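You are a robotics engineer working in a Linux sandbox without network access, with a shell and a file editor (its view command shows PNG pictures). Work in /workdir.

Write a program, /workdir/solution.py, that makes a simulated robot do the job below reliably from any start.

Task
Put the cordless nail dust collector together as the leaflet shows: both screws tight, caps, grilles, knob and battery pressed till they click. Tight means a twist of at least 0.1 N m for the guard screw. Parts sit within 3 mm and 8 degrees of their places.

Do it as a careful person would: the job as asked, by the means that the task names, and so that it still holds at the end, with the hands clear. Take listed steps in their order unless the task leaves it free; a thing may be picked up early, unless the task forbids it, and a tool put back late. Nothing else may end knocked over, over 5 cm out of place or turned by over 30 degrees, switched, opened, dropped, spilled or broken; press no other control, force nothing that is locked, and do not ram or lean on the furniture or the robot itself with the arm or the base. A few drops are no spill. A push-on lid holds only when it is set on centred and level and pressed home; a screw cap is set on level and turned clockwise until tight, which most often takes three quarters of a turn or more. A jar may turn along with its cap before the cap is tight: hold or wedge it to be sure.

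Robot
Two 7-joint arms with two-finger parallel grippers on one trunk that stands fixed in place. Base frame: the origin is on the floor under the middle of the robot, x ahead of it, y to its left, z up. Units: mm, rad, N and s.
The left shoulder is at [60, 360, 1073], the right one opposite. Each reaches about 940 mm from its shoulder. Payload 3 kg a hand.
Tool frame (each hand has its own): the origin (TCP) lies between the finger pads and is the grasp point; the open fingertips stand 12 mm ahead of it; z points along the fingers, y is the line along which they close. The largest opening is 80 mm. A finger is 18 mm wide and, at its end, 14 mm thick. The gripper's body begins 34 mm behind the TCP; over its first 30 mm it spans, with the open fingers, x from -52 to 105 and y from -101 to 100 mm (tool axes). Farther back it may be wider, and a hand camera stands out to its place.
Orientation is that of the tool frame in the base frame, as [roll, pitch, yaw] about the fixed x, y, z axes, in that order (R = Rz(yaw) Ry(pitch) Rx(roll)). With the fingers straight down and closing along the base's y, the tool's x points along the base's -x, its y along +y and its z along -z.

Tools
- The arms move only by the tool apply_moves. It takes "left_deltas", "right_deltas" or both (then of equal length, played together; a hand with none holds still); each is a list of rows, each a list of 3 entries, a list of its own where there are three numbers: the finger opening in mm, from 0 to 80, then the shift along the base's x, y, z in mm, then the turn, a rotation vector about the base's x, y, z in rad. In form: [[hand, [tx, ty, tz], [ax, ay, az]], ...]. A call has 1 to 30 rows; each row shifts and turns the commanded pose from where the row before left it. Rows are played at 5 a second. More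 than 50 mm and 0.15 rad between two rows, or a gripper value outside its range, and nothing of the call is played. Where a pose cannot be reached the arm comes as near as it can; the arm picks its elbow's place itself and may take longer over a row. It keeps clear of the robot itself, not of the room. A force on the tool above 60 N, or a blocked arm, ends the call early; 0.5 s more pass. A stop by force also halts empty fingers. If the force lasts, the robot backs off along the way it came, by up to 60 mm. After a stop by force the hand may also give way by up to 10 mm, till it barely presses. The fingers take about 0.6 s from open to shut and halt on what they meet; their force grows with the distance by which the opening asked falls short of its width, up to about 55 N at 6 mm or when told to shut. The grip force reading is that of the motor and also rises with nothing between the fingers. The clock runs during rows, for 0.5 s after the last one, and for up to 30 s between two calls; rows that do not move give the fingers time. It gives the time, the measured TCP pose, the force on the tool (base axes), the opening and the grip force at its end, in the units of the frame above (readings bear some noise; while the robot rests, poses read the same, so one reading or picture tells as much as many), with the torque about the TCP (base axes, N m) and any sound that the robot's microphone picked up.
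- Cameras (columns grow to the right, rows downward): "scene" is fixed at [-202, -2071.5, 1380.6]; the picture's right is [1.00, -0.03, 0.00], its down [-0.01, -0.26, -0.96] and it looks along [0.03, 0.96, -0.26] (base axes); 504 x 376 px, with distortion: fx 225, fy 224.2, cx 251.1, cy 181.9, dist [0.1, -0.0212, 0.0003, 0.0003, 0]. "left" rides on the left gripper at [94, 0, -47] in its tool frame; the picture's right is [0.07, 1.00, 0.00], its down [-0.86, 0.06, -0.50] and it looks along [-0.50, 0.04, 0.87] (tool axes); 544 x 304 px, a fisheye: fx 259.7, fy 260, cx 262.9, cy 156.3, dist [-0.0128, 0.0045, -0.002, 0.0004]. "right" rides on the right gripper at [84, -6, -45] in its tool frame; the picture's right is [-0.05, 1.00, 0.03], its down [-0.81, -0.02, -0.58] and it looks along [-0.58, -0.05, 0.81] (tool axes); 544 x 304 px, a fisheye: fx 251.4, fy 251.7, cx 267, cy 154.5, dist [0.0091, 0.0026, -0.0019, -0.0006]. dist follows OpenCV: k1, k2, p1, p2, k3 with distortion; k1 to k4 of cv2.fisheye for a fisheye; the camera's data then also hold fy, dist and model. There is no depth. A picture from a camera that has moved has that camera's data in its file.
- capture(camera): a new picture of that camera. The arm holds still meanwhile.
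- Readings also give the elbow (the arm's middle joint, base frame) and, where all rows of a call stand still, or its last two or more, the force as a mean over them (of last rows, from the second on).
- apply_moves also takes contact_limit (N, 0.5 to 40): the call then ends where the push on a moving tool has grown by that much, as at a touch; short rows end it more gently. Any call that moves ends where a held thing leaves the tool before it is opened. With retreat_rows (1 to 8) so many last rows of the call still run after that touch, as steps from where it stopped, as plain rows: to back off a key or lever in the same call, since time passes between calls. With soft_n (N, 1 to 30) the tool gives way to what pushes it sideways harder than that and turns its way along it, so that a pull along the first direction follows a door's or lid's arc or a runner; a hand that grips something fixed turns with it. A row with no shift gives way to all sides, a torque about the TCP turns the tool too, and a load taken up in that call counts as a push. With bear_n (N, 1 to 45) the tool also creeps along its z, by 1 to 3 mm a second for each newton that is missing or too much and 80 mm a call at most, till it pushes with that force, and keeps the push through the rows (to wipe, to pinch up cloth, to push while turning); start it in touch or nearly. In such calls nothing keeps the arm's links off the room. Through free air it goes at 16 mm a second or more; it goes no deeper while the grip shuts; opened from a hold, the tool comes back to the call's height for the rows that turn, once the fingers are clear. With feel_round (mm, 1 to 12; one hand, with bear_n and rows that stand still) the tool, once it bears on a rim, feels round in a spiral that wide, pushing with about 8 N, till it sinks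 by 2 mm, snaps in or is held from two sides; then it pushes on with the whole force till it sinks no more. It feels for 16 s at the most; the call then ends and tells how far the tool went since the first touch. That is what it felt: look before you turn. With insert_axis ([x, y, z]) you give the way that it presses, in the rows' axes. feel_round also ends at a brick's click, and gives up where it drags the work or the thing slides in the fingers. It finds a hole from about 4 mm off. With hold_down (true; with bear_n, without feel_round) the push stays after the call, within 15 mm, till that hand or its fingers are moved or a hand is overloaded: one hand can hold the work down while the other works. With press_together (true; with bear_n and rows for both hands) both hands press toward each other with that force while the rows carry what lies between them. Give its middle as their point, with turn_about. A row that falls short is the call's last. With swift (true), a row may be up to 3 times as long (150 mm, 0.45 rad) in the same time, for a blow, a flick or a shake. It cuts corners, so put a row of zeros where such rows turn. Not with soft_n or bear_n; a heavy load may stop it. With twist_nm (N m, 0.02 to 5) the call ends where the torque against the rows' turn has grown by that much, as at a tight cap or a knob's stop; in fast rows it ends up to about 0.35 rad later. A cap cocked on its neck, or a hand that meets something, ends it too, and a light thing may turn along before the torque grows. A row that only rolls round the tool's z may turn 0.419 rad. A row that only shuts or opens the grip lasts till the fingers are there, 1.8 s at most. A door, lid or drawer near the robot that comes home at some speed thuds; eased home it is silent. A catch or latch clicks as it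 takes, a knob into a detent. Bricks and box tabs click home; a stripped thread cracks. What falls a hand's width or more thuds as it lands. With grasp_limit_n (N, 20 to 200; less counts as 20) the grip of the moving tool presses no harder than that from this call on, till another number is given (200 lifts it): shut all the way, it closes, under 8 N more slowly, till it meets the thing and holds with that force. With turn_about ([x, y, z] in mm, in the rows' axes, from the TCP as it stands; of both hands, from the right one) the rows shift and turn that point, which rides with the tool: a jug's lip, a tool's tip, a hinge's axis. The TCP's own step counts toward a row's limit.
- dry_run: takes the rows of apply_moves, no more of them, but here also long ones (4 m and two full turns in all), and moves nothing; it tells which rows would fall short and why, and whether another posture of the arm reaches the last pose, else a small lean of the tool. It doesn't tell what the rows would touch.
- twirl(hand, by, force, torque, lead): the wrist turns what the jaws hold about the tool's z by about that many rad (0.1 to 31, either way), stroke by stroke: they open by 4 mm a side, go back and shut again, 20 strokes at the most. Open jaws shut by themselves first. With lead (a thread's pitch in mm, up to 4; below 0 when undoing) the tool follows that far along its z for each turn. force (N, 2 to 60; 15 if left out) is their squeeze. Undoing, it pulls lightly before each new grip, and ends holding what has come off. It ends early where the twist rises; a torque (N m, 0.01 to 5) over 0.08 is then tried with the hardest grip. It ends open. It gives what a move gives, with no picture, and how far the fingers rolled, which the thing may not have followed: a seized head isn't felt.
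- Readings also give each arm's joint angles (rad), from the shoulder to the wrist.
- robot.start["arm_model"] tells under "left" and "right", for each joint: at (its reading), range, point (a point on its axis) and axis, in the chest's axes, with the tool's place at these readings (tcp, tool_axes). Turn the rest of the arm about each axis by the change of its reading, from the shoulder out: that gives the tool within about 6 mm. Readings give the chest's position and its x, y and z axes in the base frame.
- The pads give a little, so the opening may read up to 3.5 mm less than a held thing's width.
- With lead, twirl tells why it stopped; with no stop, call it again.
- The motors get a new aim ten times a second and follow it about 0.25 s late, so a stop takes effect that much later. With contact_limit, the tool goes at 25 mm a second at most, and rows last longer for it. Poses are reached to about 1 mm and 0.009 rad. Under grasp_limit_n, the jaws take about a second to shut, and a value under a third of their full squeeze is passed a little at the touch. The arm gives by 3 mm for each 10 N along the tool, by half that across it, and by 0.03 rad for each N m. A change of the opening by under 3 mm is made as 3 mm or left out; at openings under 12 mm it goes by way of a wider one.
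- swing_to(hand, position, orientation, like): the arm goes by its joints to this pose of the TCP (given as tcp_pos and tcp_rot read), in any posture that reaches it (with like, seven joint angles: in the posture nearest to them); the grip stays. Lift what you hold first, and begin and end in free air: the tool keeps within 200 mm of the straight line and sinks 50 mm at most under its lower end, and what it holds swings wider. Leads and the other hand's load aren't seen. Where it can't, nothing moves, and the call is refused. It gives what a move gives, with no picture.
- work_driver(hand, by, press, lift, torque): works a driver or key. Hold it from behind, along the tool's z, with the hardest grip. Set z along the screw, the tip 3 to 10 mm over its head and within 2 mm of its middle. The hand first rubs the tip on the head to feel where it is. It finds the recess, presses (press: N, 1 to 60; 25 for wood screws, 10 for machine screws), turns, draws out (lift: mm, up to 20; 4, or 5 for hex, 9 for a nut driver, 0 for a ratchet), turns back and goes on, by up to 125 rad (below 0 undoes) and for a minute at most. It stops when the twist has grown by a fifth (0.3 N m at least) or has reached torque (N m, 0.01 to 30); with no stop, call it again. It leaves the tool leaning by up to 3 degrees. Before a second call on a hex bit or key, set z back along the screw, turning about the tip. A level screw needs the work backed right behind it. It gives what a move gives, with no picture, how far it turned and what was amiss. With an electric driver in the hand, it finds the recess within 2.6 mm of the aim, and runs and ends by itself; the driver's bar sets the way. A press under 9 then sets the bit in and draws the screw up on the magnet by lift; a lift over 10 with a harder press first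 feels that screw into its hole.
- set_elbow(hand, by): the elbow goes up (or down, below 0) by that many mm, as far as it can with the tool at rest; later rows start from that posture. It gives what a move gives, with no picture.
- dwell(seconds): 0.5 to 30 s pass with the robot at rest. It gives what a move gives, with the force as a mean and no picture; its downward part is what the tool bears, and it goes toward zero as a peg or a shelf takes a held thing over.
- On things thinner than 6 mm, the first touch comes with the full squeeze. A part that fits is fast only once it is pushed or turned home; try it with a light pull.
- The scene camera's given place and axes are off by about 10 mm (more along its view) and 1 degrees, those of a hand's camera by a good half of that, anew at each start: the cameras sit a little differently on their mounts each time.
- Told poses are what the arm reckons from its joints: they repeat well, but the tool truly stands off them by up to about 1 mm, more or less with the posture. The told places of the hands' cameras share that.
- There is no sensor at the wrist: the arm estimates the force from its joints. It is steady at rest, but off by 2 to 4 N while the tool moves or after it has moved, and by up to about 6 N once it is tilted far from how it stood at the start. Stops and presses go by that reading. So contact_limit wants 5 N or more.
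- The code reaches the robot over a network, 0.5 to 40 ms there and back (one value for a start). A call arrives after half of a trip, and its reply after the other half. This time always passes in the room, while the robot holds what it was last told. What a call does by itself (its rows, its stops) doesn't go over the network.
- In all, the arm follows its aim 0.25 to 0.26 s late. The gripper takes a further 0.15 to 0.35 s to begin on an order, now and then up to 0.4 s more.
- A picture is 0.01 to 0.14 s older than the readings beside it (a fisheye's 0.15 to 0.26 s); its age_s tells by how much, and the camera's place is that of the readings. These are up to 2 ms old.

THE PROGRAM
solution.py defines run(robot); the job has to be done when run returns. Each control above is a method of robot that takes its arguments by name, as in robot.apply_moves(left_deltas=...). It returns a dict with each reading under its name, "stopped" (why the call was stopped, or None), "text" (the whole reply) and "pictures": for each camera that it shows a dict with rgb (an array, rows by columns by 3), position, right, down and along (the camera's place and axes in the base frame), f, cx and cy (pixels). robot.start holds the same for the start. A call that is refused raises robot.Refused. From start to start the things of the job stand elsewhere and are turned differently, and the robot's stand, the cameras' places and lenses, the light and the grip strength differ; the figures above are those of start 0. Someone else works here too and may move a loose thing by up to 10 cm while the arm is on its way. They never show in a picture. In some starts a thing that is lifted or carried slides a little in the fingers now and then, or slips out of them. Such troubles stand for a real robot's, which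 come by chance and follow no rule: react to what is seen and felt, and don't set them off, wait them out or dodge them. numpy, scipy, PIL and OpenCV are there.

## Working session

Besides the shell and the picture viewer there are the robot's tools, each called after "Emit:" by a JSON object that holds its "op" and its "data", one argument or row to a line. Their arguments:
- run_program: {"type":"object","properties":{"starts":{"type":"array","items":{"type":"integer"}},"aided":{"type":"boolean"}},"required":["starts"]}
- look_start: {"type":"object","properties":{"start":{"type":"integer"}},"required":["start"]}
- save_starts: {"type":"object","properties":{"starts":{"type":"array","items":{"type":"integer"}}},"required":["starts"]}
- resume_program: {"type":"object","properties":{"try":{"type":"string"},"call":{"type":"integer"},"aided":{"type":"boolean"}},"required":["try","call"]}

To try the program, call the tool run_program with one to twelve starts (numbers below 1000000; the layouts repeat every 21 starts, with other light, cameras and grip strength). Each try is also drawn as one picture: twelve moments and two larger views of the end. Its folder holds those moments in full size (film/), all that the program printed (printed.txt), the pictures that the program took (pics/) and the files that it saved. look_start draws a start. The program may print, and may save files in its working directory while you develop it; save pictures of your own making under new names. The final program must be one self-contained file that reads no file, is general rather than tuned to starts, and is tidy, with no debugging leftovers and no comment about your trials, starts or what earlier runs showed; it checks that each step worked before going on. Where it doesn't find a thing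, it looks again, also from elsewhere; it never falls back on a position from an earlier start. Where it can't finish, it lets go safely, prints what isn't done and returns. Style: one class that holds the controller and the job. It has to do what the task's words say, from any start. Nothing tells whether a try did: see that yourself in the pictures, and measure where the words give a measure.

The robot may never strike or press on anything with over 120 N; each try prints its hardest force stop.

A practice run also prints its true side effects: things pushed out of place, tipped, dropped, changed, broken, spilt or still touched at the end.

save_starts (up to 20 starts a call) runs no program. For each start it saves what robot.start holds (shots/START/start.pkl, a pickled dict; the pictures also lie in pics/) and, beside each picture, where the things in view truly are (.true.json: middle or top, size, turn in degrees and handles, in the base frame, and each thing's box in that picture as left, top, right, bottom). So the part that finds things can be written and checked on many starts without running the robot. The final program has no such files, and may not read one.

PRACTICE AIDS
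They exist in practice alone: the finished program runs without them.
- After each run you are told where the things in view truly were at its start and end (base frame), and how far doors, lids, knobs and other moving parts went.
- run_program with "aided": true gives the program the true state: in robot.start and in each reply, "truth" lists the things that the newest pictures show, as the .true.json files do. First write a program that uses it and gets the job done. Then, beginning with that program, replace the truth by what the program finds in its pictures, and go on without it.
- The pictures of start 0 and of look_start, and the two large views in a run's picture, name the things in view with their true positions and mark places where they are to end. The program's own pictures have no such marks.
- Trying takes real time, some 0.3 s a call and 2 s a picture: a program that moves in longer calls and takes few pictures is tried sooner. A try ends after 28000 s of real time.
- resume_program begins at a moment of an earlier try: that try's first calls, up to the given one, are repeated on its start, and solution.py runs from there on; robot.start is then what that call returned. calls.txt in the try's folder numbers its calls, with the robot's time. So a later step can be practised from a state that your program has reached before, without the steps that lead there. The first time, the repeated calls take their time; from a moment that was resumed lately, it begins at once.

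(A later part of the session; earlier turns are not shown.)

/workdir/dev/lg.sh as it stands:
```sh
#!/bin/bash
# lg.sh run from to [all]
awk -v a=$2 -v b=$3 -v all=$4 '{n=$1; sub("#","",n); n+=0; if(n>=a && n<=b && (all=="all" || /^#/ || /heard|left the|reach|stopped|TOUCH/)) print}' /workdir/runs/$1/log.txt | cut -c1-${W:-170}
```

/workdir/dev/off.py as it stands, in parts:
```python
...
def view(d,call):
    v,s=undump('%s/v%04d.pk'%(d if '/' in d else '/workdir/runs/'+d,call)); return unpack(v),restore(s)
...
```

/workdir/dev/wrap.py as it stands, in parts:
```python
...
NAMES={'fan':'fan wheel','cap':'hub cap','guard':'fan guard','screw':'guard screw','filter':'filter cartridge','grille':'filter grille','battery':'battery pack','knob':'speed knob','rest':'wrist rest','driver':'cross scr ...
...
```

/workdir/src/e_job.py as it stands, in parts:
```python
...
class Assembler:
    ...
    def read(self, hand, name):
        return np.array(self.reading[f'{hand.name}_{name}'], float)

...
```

View /workdir/runs/037_start4/film.png

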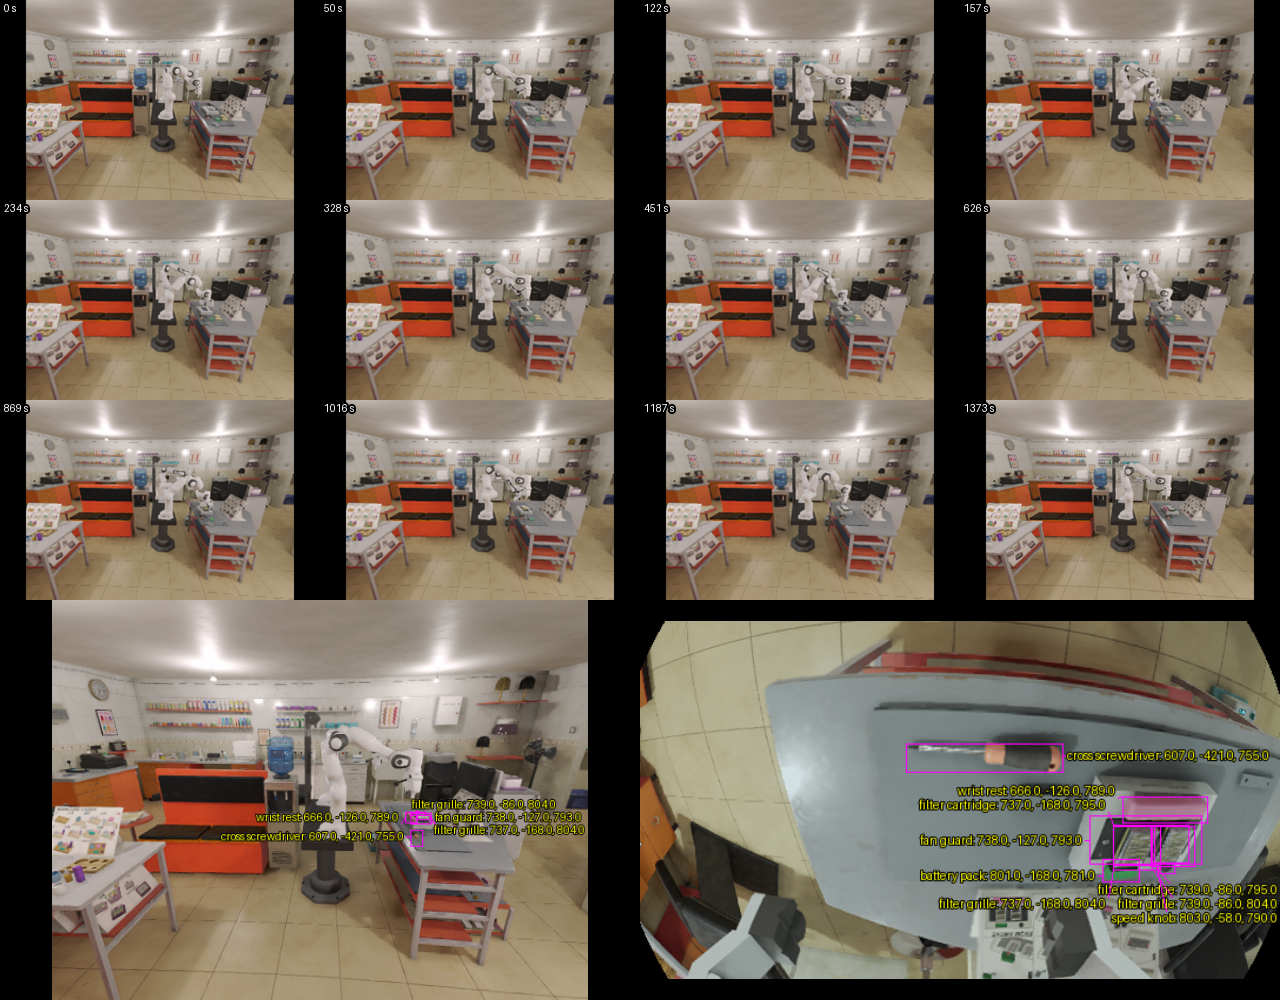

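```bash
cd /workdir && W=150 dev/lg.sh 037_start4 744 772 all | grep -v housing; for c in 336 537 680; do dev/lg.sh 037_start4 $((c-2)) $c all | head -3; done; python3 - <<'E'
exec(open('/workdir/dev/off.py').read())
for c in (744,763):
    v,a=view('037_start4',c); print([t for t in v.truth if t['name']==NAMES['rest']])
E
```

```text
#744 inspect 0.89 rest@[499. 201. 755.] err[ 0.3 -0.3 -1.3] t5/0
#744 plan rest 3.11 right 0 direct <[499. 201. 767.] [0. 0.] 80> <[ 583. -122.  798.] [ 0. -0.] 89>
  745 l n19 t1303/1739 [ 500.6  471.1 1080.6] F [-1. -1. -1.] M-0.38 w79.9/0 
  746 r n22 t1308/1743 [499.1 201.2 798.7] F [0. 1. 2.] M0.15 w41.9/0 
#747 pick rest right <[499. 201. 767.] [0. 0.] 80> 0.59 41 [-0.8 -0.6 -0.1] rest@[499. 201. 756.] err[ 0.3 -0.3  0.2] t0/0
  748 r n7 t1310/1745 [498.9 201.  766.2] F [2. 1. 2.] M0.08 w41.9/0 conta=8 
  749 r n2 t1312/1749 [499.4 200.8 766.3] F [1. 1. 1.] M0.07 w34.0/46 grasp=200 
  750 r n3 t1313/1751 [499.5 200.5 790.9] F [-1.  1. -0.] M0.02 w34.0/46 
  751 r n14 t1316/1756 [ 583.  -122.8  838.4] F [0. 2. 0.] M-0.01 w34.0/46 
#752   slid? 0.36 0.77 [-1.2 -0.1  1.3 -0.  -0.3 -0. ]
#752 held 0.77 11 [-1.2 -0.1  1.3] [-0.  -0.3 -0. ] rest@[ 583. -122.  827.] err[ 0.   0.4 -1. ] t0/0
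  753 r n3 t1318/1759 [ 581.8 -123.8  815.5] F [0. 1. 2.] M0.17 w34.0/46 
#754 held 0.87 23 [ 0. -0. -0.] [-0.  0. -0.] rest@[ 582. -123.  804.] err[-0.1  0.2 -0.9] t0/0
  755 r n2 t1320/1762 [ 582.  -124.   812.6] F [0. 1. 1.] M0.07 w34.0/46 
  756 r n8 t1322/1767 [ 582.5 -123.5  799.1] F [-2.  4.  7.] M-0.03 w34.0/46 conta=7 
#756 lowered [0.6 0.6 0.4] of 11.00
  757 r n1 t1323/1769 [ 582.5 -123.5  799.1] F [-2.  2. 13.] M0.10 w34.0/46 
  758 r n1 t1323/1772 [ 582.6 -123.5  799.1] F [-0.  2. 15.] M0.09 w34.0/46 
  759 r n1 t1324/1774 [ 582.7 -123.5  799.1] F [-2. -0. 20.] M0.17 w34.0/46 
  760 r n1 t1325/1776 [ 582.  -123.6  799.3] F [0. 2. 1.] M0.13 w34.0/46 
#760 pushed [0.1 0.5 0.6]
  761 r n2 t1326/1778 [ 582.  -123.7  799.2] F [-0.  1.  1.] M0.16 w41.9/0 
  762 r n3 t1327/1779 [ 582.  -123.8  822.9] F [-0.  1.  0.] M-0.09 w41.9/0 
#763 seated 0.84 19 [-0.2 -1.  -0.2 -0.1 -0.   0.2] rest@[ 583. -123.  787.] err[ 0.5 -0.3 -1.9] t0/0
  764 r n6 t1329/1781 [ 583.  -123.5  841.5] F [-1. -0.  2.] M0.07 w0.0/35 
  765 r n5 t1331/1782 [ 582.9 -123.1  819. ] F [-0.  1.  3.] M-0.07 w0.0/35 conta=8 
  766 r n8 t1332/1786 [ 583.3 -122.8  817.8] F [0. 1. 3.] M-0.04 w0.0/35 conta=6 TOUCH5
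  767 r n1 t1333/1788 [ 582.8 -122.8  817.7] F [ 0.  2. 11.] M-0.01 w0.0/35 
  768 r n1 t1334/1790 [ 582.9 -122.8  817.6] F [-2.  0. 20.] M-0.03 w0.0/36 
  769 r n1 t1334/1793 [ 582.9 -122.8  817.6] F [-3. -1. 28.] M0.03 w0.0/35 
  770 r n1 t1335/1795 [ 582.9 -122.8  817.6] F [-1. -1. 30.] M0.02 w0.0/35 
  771 r n1 t1336/1797 [ 582.9 -122.8  817.6] F [-2. -1. 32.] M0.04 w0.0/35 
  772 r n2 t1337/1800 [ 583.  -122.9  817.7] F [1. 1. 4.] M0.03 w0.0/35 
#772 pressed 1.86 []
  334 r n2 t636/889 [ 523.5 -340.2  758.2] F [3. 2. 2.] M-0.21 w32.7/47 grasp=200 
  335 r n3 t638/890 [ 523.8 -340.8  781.4] F [ 2.  3. -1.] M-0.25 w32.7/46 
  336 r n19 t639/892 [ 527.3 -337.9  830.3] F [1. 1. 0.] M-0.07 w0.0/29 stopped in row 3 (right hand): the held thing left the tool; the commanded pose is now the measure
  535 r n2 t936/1300 [ 567.8 -555.5  756.6] F [-0.  1.  2.] M0.28 w55.4/46 grasp=200 
  536 r n3 t938/1302 [ 567.8 -555.3  780.3] F [0. 1. 0.] M-0.07 w55.4/46 
  537 r n21 t941/1306 [ 611.6 -354.2  817. ] F [ 1. -0.  1.] M0.13 w0.0/35 stopped in row 11 (right hand): the held thing left the tool; the commanded pose is now the mea
  678 r n2 t1174/1591 [797.2 -36.  758.1] F [1. 0. 2.] M0.05 w24.8/46 grasp=200 
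  679 r n3 t1176/1593 [797.1 -36.5 781.8] F [0. 1. 0.] M0.02 w24.8/46 
  680 r n30 t1179/1598 [764.2 -45.4 820.8] F [1. 1. 1.] M-0.02 w0.0/36 stopped in row 16 (right hand): the held thing left the tool; the commanded pose is now the measure
[{'name': 'wrist rest', 'centre': [499.0, 201.0, 756.0], 'size': [170.0, 34.0, 33.0], 'yaw': 80.0, 'tilt': 0, 'foot_top_z': [739.0, 772.0]}]
[{'name': 'wrist rest', 'centre': [582.0, -123.0, 789.0], 'size': [170.0, 34.0, 33.0], 'yaw': 89.0, 'tilt': 0, 'foot_top_z': [772.0, 805.0]}]
```

```bash
cd /workdir && W=200 dev/lg.sh 037_start6 0 999 | grep -vE "housing 5 0.[5-9]|pick |held|inspect [.0-9]* (fan|cap|guard)|plan (fan|cap|guard|filter|grille)|slid\?|TOUCH| find |seated|heard: snap|pushed|pressed|calib|lowered" | tail -75
```

```text
#44 ===== draw the board nearer
#44 draw 90 [53.8 55.2 54.3 54.4 25. ]
#57 slid -83.37
#57 ===== make room
#57 hemmed? filter 0.01 0.01
#57 hemmed? knob 0.00 0.00
#57 hemmed? screw 3.95 3.95
#57 ===== fit fan 1
#75 ===== fit fan 2
#94 ===== fit cap 1
  115 r n3 t261/332 [ 636.  -169.9  785.5] F [ 1. -1.  2.] M0.10 w15.5/66 bear_=12 feel_=3 the right tool went since the first touch: [-2.0, -2.1, -4.4]|stopped in row 3 (right hand): it sank and bear
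#115 felt round [-1.  -1.6  1.1]
#126 ===== fit cap 2
  146 r n3 t312/398 [638.  -88.1 786. ] F [ 1. -2.  1.] M0.09 w15.5/66 bear_=12 feel_=3 the right tool went since the first touch: [-1.1, -2.3, -4.4]|stopped in row 3 (right hand): it sank and bears a
#146 felt round [-0.2 -1.9  1.5]
#158 ===== fit guard 1
#181 ===== fit screw 1
#181 plan screw 10.54 right 3 [-116.  167.  -40.] <[778. -48. 753.] [ 0. -0.] -154> <[520.  59. 753.] [-0. -0.] 89>
#181 plan screw 2.88 right 2 direct <[ 651. -513.  753.] [ 0. -0.] 4> <[637. -31. 803.] [-65. -36.] 119>
#186 inspect 0.68 screw@[ 665. -511.  744.] err[0.4 0.1 0.5] t74/74
#186 plan screw 2.88 right 2 direct <[ 654. -512.  753.] [-0. -0.] 7> <[637. -31. 803.] [-65. -36.] 119>
  201 r n3 t407/527 [633.9 -31.3 801.8] F [ 0.  1. -0.] M-0.01 w9.2/66 bear_=12 feel_=3 the right tool went since the first touch: [-3.4, -0.6, -5.0]|stopped in row 3 (right hand): it sank and bears a
#201 felt round [-3.4 -0.2 -0.4]
#204 proud 6
#247 proud -0.20
#247 ===== fit screw 2
#254 inspect 0.80 screw@[788. -43. 744.] err[1.  0.5 0.5] t74/74
#254 plan screw 11.02 right 3 [ -82. -388.  -40.] <[778. -48. 753.] [-0. -0.] -150> <[ 552. -531.  753.] [0. 0.] -61>
#264 SETBACK it slipped out of the fingers
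#287 board board@[ 626.9 -127.9  742.5] t0
#292 inspect 0.61 driver@[ 506. -413.  754.] err[-0.1  2.9 -2.1] t88/0
#298 inspect 0.07 screw@[790. -52. 744.] err[151.9 -15.2 -38.5] t74/0
#302 inspect 0 screw@[505. 410. 752.] err[-133.4  446.5  -31. ] t0/0
#306 inspect 0 screw@[508. 428. 752.] err[-130.1  465.3  -31. ] t0/0
#310 inspect 0 screw@[495. 391. 752.] err[-143.3  427.9  -31. ] t0/0
#314 inspect 0.15 screw@[511. 331. 732.] err[-126.7  367.8  -50.5] t74/0
#318 inspect 0 screw@[505. 449. 752.] err[-132.5  485.5  -31. ] t0/0
#323 inspect 0.60 screw@[ 582. -466.  744.] err[-0.5  0.2  0.5] t74/74
#327 inspect 0.58 screw@[ 582. -466.  744.] err[-0.5 -0.2  0.5] t74/74
#327 plan screw 2.99 right 2 direct <[ 592. -473.  753.] [-0. -0.] 142> <[ 638. -229.  803.] [65. 36.] -61>
#342 proud 6
#386 proud -0.10
#386 ===== tighten the screws
#391 inspect 0.61 driver@[ 506. -413.  755.] err[-0.   3.2 -1.3] t88/0
#397 SETBACK it slipped out of the fingers
#418 board board@[ 627.  -127.9  742.5] t0
#423 inspect 0.51 driver@[ 523. -373.  757.] err[0.3 2.8 1.2] t90/0
#427 inspect 0.68 knob@[ 640. -314.  748.] err[-0.1 -0.6 -0.4] t0/0
#427 plan knob 4.00 right 0 [ -22. -316.  -42.] <[ 640. -314.  757.] [-0.  0.] 80> <[ 603. -443.  757.] [ 0. -0.] 29>
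#437 SETBACK no hand can get at it
#460 board board@[ 627.  -128.   742.5] t0
#467 inspect 0.53 driver@[ 522. -371.  756.] err[-1.1  4.7  0.1] t91/0
#471 inspect 0.68 knob@[ 604. -444.  748.] err[-0.   0.1  0.1] t0/0
#471 plan knob 4.00 right 1 [ -28. -318.  -42.] <[ 604. -444.  757.] [0. 0.] 28> <[ 597. -445.  757.] [-0.  0.] 29>
#481 SETBACK no hand can get at it
#502 board board@[ 627.  -128.   742.5] t0
#507 inspect 0.54 driver@[ 523. -371.  755.] err[-0.5  4.6 -1.2] t90/0
#511 inspect 0.70 knob@[ 598. -446.  748.] err[-0.4 -0.   0.1] t0/0
#511 plan knob 4.00 right 1 [ -26. -318.  -42.] <[ 598. -446.  757.] [-0. -0.] 43> <[ 599. -445.  757.] [-0.  0.] 29>
#521 SETBACK no hand can get at it
#521 ===== end
#526 inspect 0.89 rest@[482. 184. 756.] err[ 2.2  1.3 -0.6] t7/0
#526 plan rest 5.00 left 0 [114. 286. -42.] <[482. 184. 767.] [-0.  0.] -86> <[752. 155. 767.] [-0. -0.] -76>
#548 slid 0.00
#548 SETBACK the board does not slide
#571 board board@[ 627.2 -127.9  742.5] t0
#583 slid 0.66
#583 SETBACK the board does not slide
#604 board board@[ 630.5 -128.1  742.5] t0
#616 slid 0.85
#616 SETBACK the board does not slide
#637 board board@[ 634.4 -128.2  742.5] t0
#649 slid 0.62
#649 SETBACK the board does not slide
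#649 Traceback (most recent call last):
```

```bash
cd /workdir && W=200; dev/lg.sh 037_start6 45 52 all;  dev/lg.sh 037_start6 536 544 all; dev/lg.sh 037_start6 573 579 all; dev/lg.sh 037_start4 779 781 all; dev/lg.sh 037_start6 264 264 all;  dev/lg.sh 037_start6 397 397 all; grep -E "calib|felt [lr][ei]" runs/037_start6/log.txt; dev/lg.sh 037_start6 105 111 all;  dev/lg.sh 037_start6 194 199 all
```

```text
  45 r n14 t133/168 [ 499.9 -470.2 1079.7] F [ 1. -1.  0.] M0.00 w79.9/0 
  46 l n15 t136/170 [643.  181.3 794.7] F [2. 2. 0.] M-0.10 w0.0/51 
  47 l n9 t139/172 [642.4 181.3 754.6] F [ 1.  1. -1.] M-0.10 w0.0/50 conta=8 
  48 r n13 t143/174 [ 693.8 -347.3  795.5] F [ 2. -1.  1.] M0.06 w0.0/50 
  49 r n9 t145/176 [ 693.9 -346.8  755.8] F [ 3. -2.  1.] M0.02 w0.0/50 conta=8 
  50 l n25 t151/201 [550.5 183.4 757.4] F [14.  2. -0.] M-0.13 w0.0/50 conta=30 
  51 l n1 t151/203 [550.6 183.2 755.2] F [ 4.  2. -0.] M-0.11 w0.0/50 
  52 l n4 t153/206 [549.3 183.6 804.9] F [ 0.  2. -1.] M-0.07 w0.0/50 
  536 l n3 t1159/1391 [750.9 154.8 790.4] F [ 3.  2. -2.] M-0.05 w41.9/0 
  537 l n16 t1163/1393 [495.5 184.7 794.9] F [ 1.  1. -1.] M-0.03 w0.0/51 
  538 l n9 t1165/1395 [495.8 184.6 755.2] F [ 2.  1. -2.] M-0.05 w0.0/51 conta=8 
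  539 r n12 t1169/1397 [ 556.4 -331.7  795.3] F [ 0. -2.  3.] M0.06 w0.0/49 
  540 r n9 t1171/1398 [ 556.1 -331.8  755.8] F [ 1. -2.  3.] M-0.01 w0.0/49 conta=8 
  541 l n23 t1173/1402 [504.2 184.4 754.8] F [-1.  1.  1.] M-0.03 w0.0/50 conta=30 TOUCH5
  542 l n1 t1174/1403 [500.  184.1 754.9] F [ 2.  0. -2.] M-0.03 w0.0/50 
  543 l n4 t1175/1404 [499.2 184.2 804.1] F [ 3.  0. -2.] M-0.05 w0.0/50 
  544 l n14 t1178/1406 [ 498.8  469.8 1079.7] F [ 1.  1. -2.] M0.01 w0.0/50 
  573 l n9 t1256/1480 [496.1 184.7 754.7] F [ 3.  0. -1.] M-0.01 w0.0/50 conta=8 
  574 r n12 t1260/1483 [ 556.4 -331.6  795.4] F [1. 0. 2.] M0.14 w0.0/40 
  575 r n9 t1262/1485 [ 556.6 -331.6  754.9] F [2. 0. 3.] M0.04 w0.0/40 conta=8 
  576 l n23 t1264/1488 [504.9 184.  755.1] F [ 2. -1. -2.] M-0.12 w0.0/50 conta=30 TOUCH5
  577 l n1 t1265/1489 [500.3 184.7 754.9] F [ 2.  1. -1.] M-0.10 w0.0/50 
  578 l n4 t1266/1491 [499.5 184.7 805.2] F [ 4.  1. -3.] M-0.12 w0.0/50 
  579 l n14 t1270/1494 [ 498.7  470.4 1079.5] F [ 2.  0. -2.] M-0.07 w0.0/50 
  779 l n24 t1358/1830 [610.8 182.3 755.7] F [-5. -2. -0.] M-0.24 w0.0/35 conta=30 
  780 l n1 t1359/1831 [607.  182.2 755.7] F [ 0. -1. -2.] M-0.09 w0.0/35 
  781 l n4 t1360/1832 [606.6 182.8 804.8] F [-1. -1. -1.] M-0.35 w0.0/36 
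  264 r n14 t556/730 [ 571.2 -488.3  802.6] F [-0. -3.  2.] M-0.03 w0.0/50 stopped in row 8 (right hand): the held thing left the tool; the commanded pose is now the meas
#264 SETBACK it slipped out of the fingers
  397 r n19 t827/1050 [ 538.7 -269.1  877. ] F [ 2. -1.  2.] M-0.21 w0.0/38 stopped in row 6 (right hand): the held thing left the tool; the commanded pose is now the mea
#397 SETBACK it slipped out of the fingers
#15 calibrated right housing@[ 715. -130.  767.] err[ 0.9 -0.3 -0.1] t0/0
#18 felt right housing@[ 715. -130.  767.] err[ 0.9 -0.3 -0. ] t0/0
#31 calibrated left housing@[ 713.6 -130.6  765.4] t0
#34 felt left housing@[ 713.6 -130.5  766.3] t0
  105 r n13 t244/300 [ 636.9 -169.   819.9] F [ 0. -0.  1.] M-0.04 w15.5/66 
#106 held 0.55 17 [1.  0.2 0.1] [-0.1  1.6  0. ] cap@[ 636. -170.  811.] err[-0.1 -0.9  0.3] t2/0
#106 housing 5 0.76 [-0.1 -0.1 -0.3  0.1 -0.   0. ] housing@[ 632. -128.  767.] err[ 0.1  0.1 -0.3] t0/0
  107 r n4 t246/302 [ 637.2 -169.1  795.8] F [ 2. -2.  2.] M0.06 w15.5/66 
#108 held 0.62 35 [ 0.1  0.  -0.1] [-0.3  0.3  0. ] cap@[ 636. -170.  787.] err[-0.7 -0.9  0.2] t1/1
#108 housing 5 0.74 [-0.1 -0.  -0.2  0.1 -0.  -0. ] housing@[ 632. -128.  767.] err[-0.1  0.  -0.2] t0/0
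  109 r n2 t247/304 [ 637.1 -168.1  792.7] F [ 1. -0.  3.] M0.04 w15.5/67 
  110 r n5 t249/306 [ 638.3 -167.5  790. ] F [ 1. -0.  1.] M0.10 w15.5/66 conta=7 TOUCH5
#110 lowered [1.3 0.8 5.6] of 5.50
  111 r n1 t250/308 [ 637.5 -168.1  789.8] F [ 2. -1. 10.] M0.10 w15.5/66 
  194 r n4 t392/485 [637.8 -30.8 812.4] F [ 0. -1.  1.] M0.11 w9.2/66 
#195 held 1.02 42 [0.4 0.  0. ] [0. 0. 0.] screw@[640. -35. 799.] err[-0.7 -0.4  0.1] t0/4
#195 housing 5 0.70 [-0.4  0.4 -1.   0.  -0.   0. ] housing@[ 633. -130.  766.] err[ 1.  -0.6 -1. ] t0/0
  196 r n2 t393/488 [637.7 -30.8 809.6] F [-0.  2.  0.] M-0.05 w9.2/66 
  197 r n5 t395/491 [637.5 -30.6 806.7] F [1. 2. 1.] M-0.02 w9.2/66 conta=7 TOUCH5
#197 lowered [0.2 0.5 4.5] of 4.00
  198 r n1 t396/493 [637.2 -30.9 806.7] F [2. 1. 6.] M-0.10 w9.2/66 
  199 r n1 t396/494 [637.4 -30.8 806.6] F [ 1.  1. 10.] M-0.04 w9.2/66 
```

```bash
cd /workdir && wc -l src/* && cat src/a_geometry.py src/b_vision.py
```

```text
  212 src/a_geometry.py
  260 src/b_vision.py
  198 src/c_finding.py
  338 src/d_planning.py
  666 src/e_job.py
   58 src/f_run.py
 1732 total
"""Puts the cordless nail dust collector together.

Lengths are in mm, forces in N, and angles in degrees unless a name says otherwise.
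A pose is a 4 x 4 matrix in the robot's base frame.
"""
import itertools
import re
from contextlib import suppress
from types import SimpleNamespace as Record

import cv2
import numpy as np
from scipy.optimize import least_squares
from scipy.spatial.distance import cdist
from scipy.spatial.transform import Rotation

X, Y, Z = np.eye(3)
BOTH = (1, -1)


# ---------------------------------------------------------------- poses

def shift(*xyz):
    pose = np.eye(4)
    pose[:3, 3] = xyz
    return pose


def twist(vector):
    """A pose from a shift and a rotation vector."""
    pose = shift(*vector[:3])
    pose[:3, :3] = cv2.Rodrigues(np.radians(np.asarray(vector[3:6], float)))[0]
    return pose


def turn(axis, angle):
    return twist(np.r_[0, 0, 0, axis * angle])


def rotation_of(pose):
    return Rotation.from_matrix(pose[:3, :3]).as_rotvec(degrees=True)


def untwist(pose):
    return np.r_[pose[:3, 3], rotation_of(pose)]


def inverse(pose):
    return np.linalg.inv(pose)


def carry(pose, points):
    return np.asarray(points) @ pose[:3, :3].T + pose[:3, 3]


def length(vectors):
    return np.linalg.norm(vectors, axis=-1)


def unit(vectors):
    return vectors / (length(vectors)[..., None] + 1e-9)


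def dot(a, b):
    return (a * b).sum(-1)


def angle_between(a, b):
    return np.degrees(np.arccos(np.clip(dot(unit(a), unit(b)), -1, 1)))


def lattice(*axes):
    return np.array(list(itertools.product(*axes)), float)


def spread(half, step):
    """Values from -half to half, zero among them."""
    return np.arange(-int(half / step), int(half / step) + 1) * step


# ---------------------------------------------------------------- shapes
# A shape is a list of convex pieces. Each piece holds samples of its edges:
# place, direction, the normals of the two faces that meet there, and the edge's rounding.

SLABS = unit(np.array([(np.cos(a), np.sin(a), 0) for a in np.arange(6) * np.pi / 6]
                      + [(0, 0, 1), (1, 0, 1), (-1, 0, 1), (0, 1, 1), (0, -1, 1)]))


def piece(edges, solid=True):
    edges = np.array(edges, float)
    place, first, second, rounding = edges[:, :3], edges[:, 6:9], edges[:, 9:12], edges[:, 12:]
    hull = np.vstack([place + rounding * n for n in (first, second, unit(first + second))])
    reach = hull @ SLABS.T
    return Record(edges=edges, solid=solid, hull=np.unique(hull.round(2), axis=0),
                  low=reach.min(0) + .5, high=reach.max(0) - .5)


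def along(low, high):
    count = int(np.clip(np.sqrt(high - low) * 1.7, 3, 28))
    return low + (high - low) * (np.arange(count) + .5) / count


def box(x, y, half_x, half_y, bottom, top, rounding=0.):
    """A block; without height it is the outline of an opening in a top face."""
    ends = np.array([[x - half_x, y - half_y, bottom], [x + half_x, y + half_y, top]]) + [[rounding], [-rounding]]
    axes, edges = np.eye(3), []
    for run, a, b in ((0, 1, 2), (1, 0, 2), (2, 0, 1)):
        for i, j in itertools.product((0, 1), (0, 1)):
            if top > bottom or (run < 2 and j):
                second = axes[b] * (2 * j - 1)
                first = axes[a] * (2 * i - 1) if top > bottom else second
                corner = axes[a] * ends[i, a] + axes[b] * ends[j, b]
                edges += [np.r_[corner + axes[run] * s, axes[run], first, second, rounding] for s in along(*ends[:, run])]
    return piece(edges, top > bottom)


def rim(x, y, z, radius, facing, rounding=0., wall=True):
    count = 4 * int(2 + 1.2 * np.sqrt(radius))
    spokes = [turn(Z, 360 * i / count)[:3, 0] for i in range(count)]
    return [np.r_[(x, y, z - facing * rounding) + spoke * (radius - rounding), np.cross(Z, spoke),
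                  spoke if wall else Z * facing, Z * facing, rounding] for spoke in spokes]


def cylinder(x, y, radius, bottom, top, rounding=0., widening=0.):
    flanks = [np.r_[x, y, z, Z * side, np.zeros(6), radius + widening * (z - bottom) / (top - bottom)]
              for side in BOTH for z in along(bottom + rounding, top - rounding)]
    return piece(rim(x, y, bottom, radius, -1, rounding) + rim(x, y, top, radius + widening, 1, rounding) + flanks)


def hole(x, y, z, radius, facing=1):
    return piece(rim(x, y, z, radius, facing, wall=False), solid=False)


def altered(record, **changes):
    return Record(**{**vars(record), **changes})


def filling(*sizes):
    """A block that hides what is behind it and shows no edges of its own."""
    return altered(box(*sizes), edges=np.zeros((0, 13)))


def shape(*pieces, shiny=False):
    solids = [p for p in pieces if p.solid]
    hull = np.vstack([p.hull for p in solids])
    middle = (hull.min(0) + hull.max(0)) / 2
    pieces = solids + [p for p in pieces if not p.solid]
    return Record(shiny=shiny, edges=np.vstack([p.edges for p in pieces]), pieces=pieces, solids=solids, hull=hull,
                  owner=np.repeat(np.arange(len(pieces)), [len(p.edges) for p in pieces]),
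                  middle=middle, radius=length(hull - middle).max(),
                  low=np.array([p.low for p in solids]), high=np.array([p.high for p in solids]))


def joined(members):
    """One shape from several, each shifted to its place."""
    return shape(*[altered(p, edges=p.edges + np.r_[place, np.zeros(10)], hull=p.hull + place,
                           low=p.low + SLABS @ place, high=p.high + SLABS @ place)
                   for form, place in members for p in form.pieces])


def hidden(form, pose, eye, points):
    """For each point and each solid piece of the shape: whether the piece hides the point from the eye."""
    back = inverse(pose)
    start = carry(back, eye) @ SLABS.T
    run = (carry(back, points) @ SLABS.T - start)[:, None] + 1e-9
    near, far = (form.low - start) / run, (form.high - start) / run
    enter, leave = np.minimum(near, far).max(-1), np.maximum(near, far).min(-1)
    return (enter < leave) & (enter < 1) & (leave > 0)


def fingers(opening):
    return shape(*[box(0, s * (opening / 2 + 7.3), 9.3, 8, -12, 12.7) for s in BOTH],
                 *[box(0, s * (opening / 2 + 14), 12, 15, -60, -6) for s in BOTH])


def pad(side):
    """The edges of an open finger's pad that its own camera sees."""
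    return piece([np.r_[8.5, side * y, z, Y, X, X, 0] for y in np.arange(41.5, 49) for z in (-7.2, 9.8)]
                 + [np.r_[8.5, side * 49.5, z, Z, X, X, 0] for z in np.arange(-5.5, 9.5, 1.5)]
                 + [np.r_[-8.5, side * 40, z, Z, X, X, 0] for z in (-6, -4.5, -3, 5.5, 7, 8.5)])


SHAPES = {
    'pads': shape(*map(pad, BOTH)),
    'housing': shape(altered(box(0, 0, 88, 125, -42, 0), solid=False), filling(0, 0, 88, 125, -42, -30),
                     filling(-60, 0, 28, 125, -42, 0), filling(65, 0, 23, 125, -42, 0),
                     *[filling(0, 101.5 * s, 88, 23.5, -42, 0) for s in BOTH],
                     box(5, 0, 37, 78, 0, 0), box(69, -40, 10.55, 30.55, 0, 0),
                     *[cylinder(5, 41 * s, 3, -30, -6) for s in BOTH],
                     *[hole(5, 94 * s, 0, 3.25) for s in BOTH], *[hole(-66, 55 * s, 0, 4.5) for s in BOTH],
                     *[cylinder(5 + 30 * s, -94 * s, 3, 0, 7) for s in BOTH], cylinder(69, 70, 3, 0, 11)),
    'board': shape(box(-5, 0, 165, 440, -54, -42), box(-45, -205, 12, 40, -42, -26), box(-110, 310, 14, 75, -42, -31),
                   *[hole(-45, -205 + 22 * s, -26, 3.5) for s in BOTH],
                   *[hole(-110, 310 + 55 * s, -31, 4.7) for s in BOTH]),
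    'blocks': shape(box(-45, -205, 12, 40, -42, -26), box(-110, 310, 14, 75, -42, -31)),
    'leaflet': shape(box(160, 0, 160, 210, -6, 0)),
    'fan': shape(cylinder(0, 0, 33, 0, 8), cylinder(0, 0, 9, 8, 18), hole(0, 0, 18, 3.3)),
    'cap': shape(cylinder(0, 0, 8.35, 0, 10, .7), hole(0, 0, 0, 3.2, -1)),
    'guard': shape(box(0, 0, 43, 106, 0, 4), box(0, 0, 18, 4, 4, 24, 1),
                   *[box(0, 41 * s, 38.5, 28.5, 4, 10) for s in BOTH],
                   *[hole(x * s, -94 * s, 4, 3.4) for s in BOTH for x in (0, 30)]),
    'screw': shape(cylinder(0, 0, 1.7, 0, 2.5), cylinder(0, 0, 2.7, 2.5, 11), cylinder(0, 0, 5.2, 11, 15, .3),
                   hole(0, 0, 15, 3), shiny=True),
    'filter': shape(box(0, 0, 35, 25, 0, 20)),
    'grille': shape(box(0, 0, 38, 28, 0, 11), *[box(x, 0, 2.75, 21.5, 11, 11) for x in spread(28, 9.2)]),
    'battery': shape(box(0, 0, 10, 30, 0, 46)),
    'knob': shape(cylinder(0, 0, 13, 0, 16, 1.3), hole(0, 0, 0, 3.2, -1)),
    'rest': shape(box(0, 0, 17, 85, 11, 33, 6), *[cylinder(0, 55 * s, 4, 0, 11) for s in BOTH]),
    'driver': shape(cylinder(0, 0, .8, 0, 4, 0, 1.5), cylinder(0, 0, 2.3, 4, 13.5), cylinder(0, 0, 2.6, 13.5, 98),
                    cylinder(0, 0, 13.4, 98, 126, 6), cylinder(0, 0, 12.8, 120, 146, 0, 2.9),
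                    cylinder(0, 0, 15.6, 142, 186, 2.1, 1.2), cylinder(0, 0, 17, 170, 204, 16)),
}


# ---------------------------------------------------------------- pictures

def blur(image, sigma):
    return cv2.GaussianBlur(np.asarray(image, np.float32), (0, 0), sigma)


def disc(radius):
    return cv2.getStructuringElement(cv2.MORPH_ELLIPSE, (2 * radius + 1,) * 2)


def layers(image):
    """The picture, how its edges run at each pixel, and how much each pixel glints."""
    smooth = blur(16 * np.sqrt(image + 8), .6)
    across, down = (cv2.Scharr(smooth, -1, *order) / 32 for order in ((1, 0), (0, 1)))
    xx, yy, xy = dot(across, across), dot(down, down), dot(across, down)
    peaks = cv2.morphologyEx(blur(np.log(image.mean(-1) + 8), .5), cv2.MORPH_TOPHAT, disc(3))
    return dict(image=image, grain=np.dstack([xx - yy, 2 * xy]) / (xx + yy + 16)[..., None], glint=peaks / (peaks + .15))


def told_pose(picture):
    pose = shift(*picture['position'])
    pose[:3, :3] = Rotation.from_matrix(np.array([picture[k] for k in ('right', 'down', 'along')]).T).as_matrix()
    return pose


def make_view(picture, hand, opening):
    """A picture with its lens, its camera's pose, and the fingers that stand before the camera."""
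    told = shift(*hand.offset) @ told_pose(picture)
    tool = told @ inverse(hand.mount)
    return Record(**layers(np.asarray(picture['rgb'], np.float32)), told=told, camera=told @ hand.correction,
                  tool=tool, screens=[(fingers(opening), tool)],
                  focus=np.array([picture['f'], picture['fy']]), centre=np.array([picture['cx'], picture['cy']]),
                  distortion=np.r_[picture['dist'][::-1], 1])


def project(view, points, camera=None):
    local = carry(inverse(view.camera if camera is None else camera), points)
    off_axis = np.hypot(local[..., 0], local[..., 1]) + 1e-9
    angle = np.arctan2(off_axis, local[..., 2])
    radius = angle * np.polyval(view.distortion, np.minimum(angle, 1.2) ** 2)
    return view.centre + view.focus * local[..., :2] * (radius / off_axis)[..., None]


def sample(image, pixels, smoothness=cv2.INTER_LINEAR):
    pixels = np.asarray(pixels, np.float32)
    grid = pixels.reshape(len(pixels), -1, 2)
    values = cv2.remap(image, grid, None, smoothness, borderMode=cv2.BORDER_REPLICATE)
    return values.reshape(pixels.shape[:-1] + image.shape[2:])


def in_picture(view, pixels):
    size = np.array(view.image.shape[1::-1])
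    return (pixels > 3).all(-1) & (pixels < size - 4).all(-1) & (length(pixels - view.centre) < .47 * size[0])


def in_sight(view, points, screens=()):
    seen = in_picture(view, project(view, points))
    for form, pose in (*view.screens, *screens):
        seen[seen] = ~hidden(form, pose, view.camera[:3, 3], points[seen]).any(-1)
    return seen


def cover(view, things, border=0):
    """The pixels that the things fill, with a border in pixels."""
    mask = np.zeros(view.image.shape[:2], np.uint8)
    for form, pose in things:
        for solid in form.solids:
            corners = np.clip(project(view, carry(pose, solid.hull)), -2000, 2000)
            cv2.fillConvexPoly(mask, cv2.convexHull(corners.round().astype(np.int32)), 1)
    return cv2.dilate(mask, disc(border))


def outline(view, form, pose, screens=()):
    """The shape's visible edge samples: places in its own frame, and their normals in the picture."""
    edges = form.edges
    place, run, first, second, rounding = edges[:, :3], edges[:, 3:6], edges[:, 6:9], edges[:, 9:12], edges[:, 12]
    to_eye = carry(inverse(pose), view.camera[:3, 3]) - place
    square = to_eye - run * dot(to_eye, run)[:, None]
    facing = np.sort([dot(unit(to_eye), first), dot(unit(to_eye), second)], axis=0)
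    flank, crease = length(first) == 0, facing[0] > 0
    side = unit(np.cross(run, to_eye))
    side[dot(side, first + second) < 0] *= -1
    grazing = unit(side + unit(square) * (rounding / (length(square) + 1e-9))[:, None])
    place = place + rounding[:, None] * np.where(crease[:, None], unit(first + second), grazing)
    seen = np.where(flank, length(square) > rounding + .1 * length(to_eye), facing[1] > .08)
    seen &= ~(crease & (rounding > 2))
    others = form.owner[seen, None] != np.arange(len(form.solids))
    seen[seen] = ~(hidden(form, pose, view.camera[:3, 3], carry(pose, place[seen])) & others).any(-1)
    seen[seen] = in_sight(view, carry(pose, place[seen]), screens)
    place, run = place[seen], run[seen]
    heading = unit(project(view, carry(pose, place + .1 * run)) - project(view, carry(pose, place)))
    return place, heading[:, ::-1] * (-1, 1)


def nearest_edges(view, pixels, normals, reach):
    """For each sample, how far along its normal the picture has an edge, and how clear that edge is."""
    steps = spread(reach + 1, .5)
    line = pixels[:, None] + normals[:, None] * steps[:, None]
    sideways = normals[:, None, ::-1] * (-.7, .7)
    profile = sum(sample(view.image, line + k * sideways, cv2.INTER_CUBIC) for k in (-1, 0, 1)) / 3
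    slope = length(profile[:, 2:] - profile[:, :-2])
    before, here, after, steps = slope[:, :-2], slope[:, 1:-1], slope[:, 2:], steps[2:-2]
    merit = np.sqrt(here) * (here >= before) * (here >= after) * np.exp(-.7 * (steps / reach) ** 2)
    best = np.arange(len(pixels)), merit.argmax(1)
    offset = steps[best[1]] + .25 * (before - after)[best] / ((before - 2 * here + after)[best] - 1e-6)
    contrast = here[best] * 8 / np.sqrt(np.abs(profile.mean((1, 2))) + 8)
    found = merit[best] > 0
    return offset * found, np.clip((contrast - 2.5) / 8, 0, 1) * found


def match_edges(views, form, pose, reach, screens=()):
    matches = []
    for view in views:
        place, normals = outline(view, form, pose, screens)
        if len(place):
            pixels = project(view, carry(pose, place))
            offset, weight = nearest_edges(view, pixels, normals, reach)
            matches.append(Record(view=view, place=place, normals=normals, offset=offset, weight=weight,
                                  pixels=pixels + normals * offset[:, None]))
    return matches


def misfit(match, pose, camera=None):
    return dot(project(match.view, carry(pose, match.place), camera) - match.pixels, match.normals) * match.weight


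def agreement(view, pixels, normals):
    """From -1 to 1: how well the picture's edges at the pixels run as the normals ask."""
    doubled = np.stack([normals[:, 0] ** 2 - normals[:, 1] ** 2, 2 * normals[:, 0] * normals[:, 1]], -1)
    return dot(sample(view.grain, pixels), doubled)


def merits(view, form, pose, shifts, screens):
    """How well the picture suits the shape at each shift of the pose. Shiny metal also shows by its glints."""
    place, normals = outline(view, form, pose, screens)
    if not len(place):
        return np.zeros(len(shifts))
    points = carry(pose, place)
    pixels = project(view, points)
    slopes = np.stack([project(view, points + axis) - pixels for axis in np.eye(3)])
    merit = (agreement(view, pixels + np.tensordot(shifts, slopes, 1), normals) - .2).sum(1)
    if form.shiny:
        inside = np.argwhere(cover(view, [(form, pose)]))[::2, ::-1]
        merit += 225 * sample(view.glint, inside + (shifts @ slopes.mean(1))[:, None]).mean(1)
    return merit


def sweep(views, form, poses, shifts, keep, screens=()):
    """Tries every pose at every shift and gives the few that suit the pictures best."""
    ranking = []
    for pose in poses:
        merit = sum(merits(view, form, pose, shifts, screens) for view in views)
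        ranking.append((merit.max(), shift(*shifts[merit.argmax()]) @ pose))
    return [pose for _, pose in sorted(ranking, key=lambda entry: -entry[0])[:keep]]


def fit_edges(views, form, posed, change, freedom, reaches, screens):
    for reach in reaches:
        matches = match_edges(views, form, posed(change), reach, screens)

        def errors(values):
            return np.concatenate([np.zeros(0)] + [misfit(m, posed(values)) for m in matches])

        for _ in range(3):
            error = errors(change)
            slopes = np.stack([(errors(change + step) - error) / .01 for step in np.eye(6) * .01], 1)
            trust, prior = 1 / (.35 + (2.5 * error / reach) ** 2), 1 / freedom ** 2
            change = change - np.linalg.solve(slopes.T * trust @ slopes + np.diag(prior),
                                              slopes.T * trust @ error + prior * change)
    support = extent = 0
    for m in match_edges(views, form, posed(change), 2, screens):
        room = 1 / np.exp(-cdist(m.pixels, m.pixels, 'sqeuclidean') / 3).sum(1)
        support += room @ (np.exp(-m.offset ** 2 / 1.5) * np.sqrt(m.weight) * (agreement(m.view, m.pixels, m.normals) > .25))
        extent += room.sum()
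    return Record(pose=posed(change), extent=extent, share=support / (extent + 3), evidence=support - .3 * extent)


def fit_glints(views, form, posed, change, freedom, screens):
    moves = lattice(*[spread(f, .4) if f > .9 else [0] for f in freedom[:3]], [0], [0], [0])
    shifts = moves[:, :3] @ [(posed(step) - posed(0 * step))[:3, 3] for step in np.eye(6)[:3]]
    fits = []
    for turned in lattice([0], [0], [0], *[spread(1.5 * f, 4) for f in freedom[3:]]) + change:
        merit = sum(merits(view, form, posed(turned), shifts, screens) for view in views) - 2 * length((turned + moves) / freedom) ** 2
        fits.append((merit.max(), posed(turned + moves[merit.argmax()])))
    merit, pose = max(fits, key=lambda fit: fit[0])
    counts = [len(outline(view, form, pose, screens)[0]) for view in views]
    return Record(pose=pose, extent=sum(counts), share=merit / 100 / max(np.count_nonzero(counts), 1), evidence=merit)


def refine(views, form, pose, freedom, reaches=(4, 2.5, 1.5), screens=(), axes=np.eye(4), expected=None):
    """Fits the shape to the pictures.

    freedom says how far the pose is likely to stand off the expected one, along and about the axes.
    The result holds the pose, the extent of its visible edges, the share of them that the pictures
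    bear out, and the evidence for it.
    """
    expected, freedom = pose if expected is None else expected, np.array(freedom, float)
    pivot = axes.copy()
    pivot[:3, 3] = carry(expected, form.middle)
    rest = inverse(pivot) @ expected
    change = untwist(inverse(pivot) @ pose @ inverse(rest))

    def posed(values):
        return pivot @ twist(values) @ rest

    if form.shiny:
        return fit_glints(views, form, posed, change, freedom, screens)
    return fit_edges(views, form, posed, change, freedom, reaches, screens)


def best_fit(views, form, poses, freedom, **options):
    return max((refine(views, form, pose, freedom, **options) for pose in poses), key=lambda fit: fit.evidence)


def follow(views, form, pose, spans, axis, angles, freedom, screens=()):
    """Fits a shape that may have moved by the spans, and turned about the axis by one of the angles."""
    middle = carry(pose, form.middle)
    poses = [shift(*middle) @ turn(axis, angle) @ shift(*-middle) @ pose for angle in angles]
    shifts = lattice(*[spread(span, max(max(spans) / 24, .5)) for span in spans])
    return best_fit(views, form, [pose] + sweep(views, form, poses, shifts, 2, screens), freedom, screens=screens)


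def calibrate(views, housing, level=None):
    """The housing's pose, and the error of the camera's told pose, from pictures of one open hand.

    The housing, seen from several sides, gives the camera's turn; the finger pads give its place.
    level is the height of the housing's top, where it has been felt.
    """
    form, pads, values = SHAPES['housing'], SHAPES['pads'], np.zeros(10)
    bare = [altered(v, screens=[], camera=inverse(v.tool) @ v.told) for v in views]
    mount, guess, on_pads = bare[0].camera, housing, []

    def unpack(v):
        return guess @ twist(np.r_[v[6:9], 0, 0, v[9]]), twist(v[:6])

    def errors(v):
        pose, fix = unpack(v)
        return np.concatenate([misfit(m, pose, m.view.told @ fix) for m in on_housing]
                              + [misfit(m, np.eye(4), mount @ fix) for m in on_pads]
                              + [v * .01, np.full(3000, pose[2, 3] - level if level else 0) * .3])

    on_housing = []
    for view in views:
        poses = sweep([view], form, [housing @ turn(Z, a) for a in spread(2, 1)],
                      lattice(spread(30, 1.5), spread(30, 1.5), spread(18, 6)), 2)
        alone = best_fit([view], form, poses, (20, 20, 20, 3, 3, 3), reaches=(6, 4, 2.5, 1.5))
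        on_housing += match_edges([view], form, alone.pose, 1.5) if alone.share > .4 else []
    for step, reach in enumerate((3, 2, 1.5, 1.5, 1.5)):
        values = least_squares(errors, values, loss='cauchy' if step else 'soft_l1', f_scale=reach / 3).x
        housing, correction = unpack(values)
        for view, own in zip(views, bare):
            view.camera, own.camera = view.told @ correction, mount @ correction
        on_housing = match_edges(views, form, housing, reach)
        if step == 1:
            poses = sweep(bare, pads, [np.eye(4)], lattice(*[spread(5, .7)] * 3), 1)
            seen = best_fit(bare, pads, poses, (9, 9, 9, .01, .01, .01))
            on_pads = match_edges(bare, pads, seen.pose, 1.5) if seen.share > .35 else []
    return housing, correction
```

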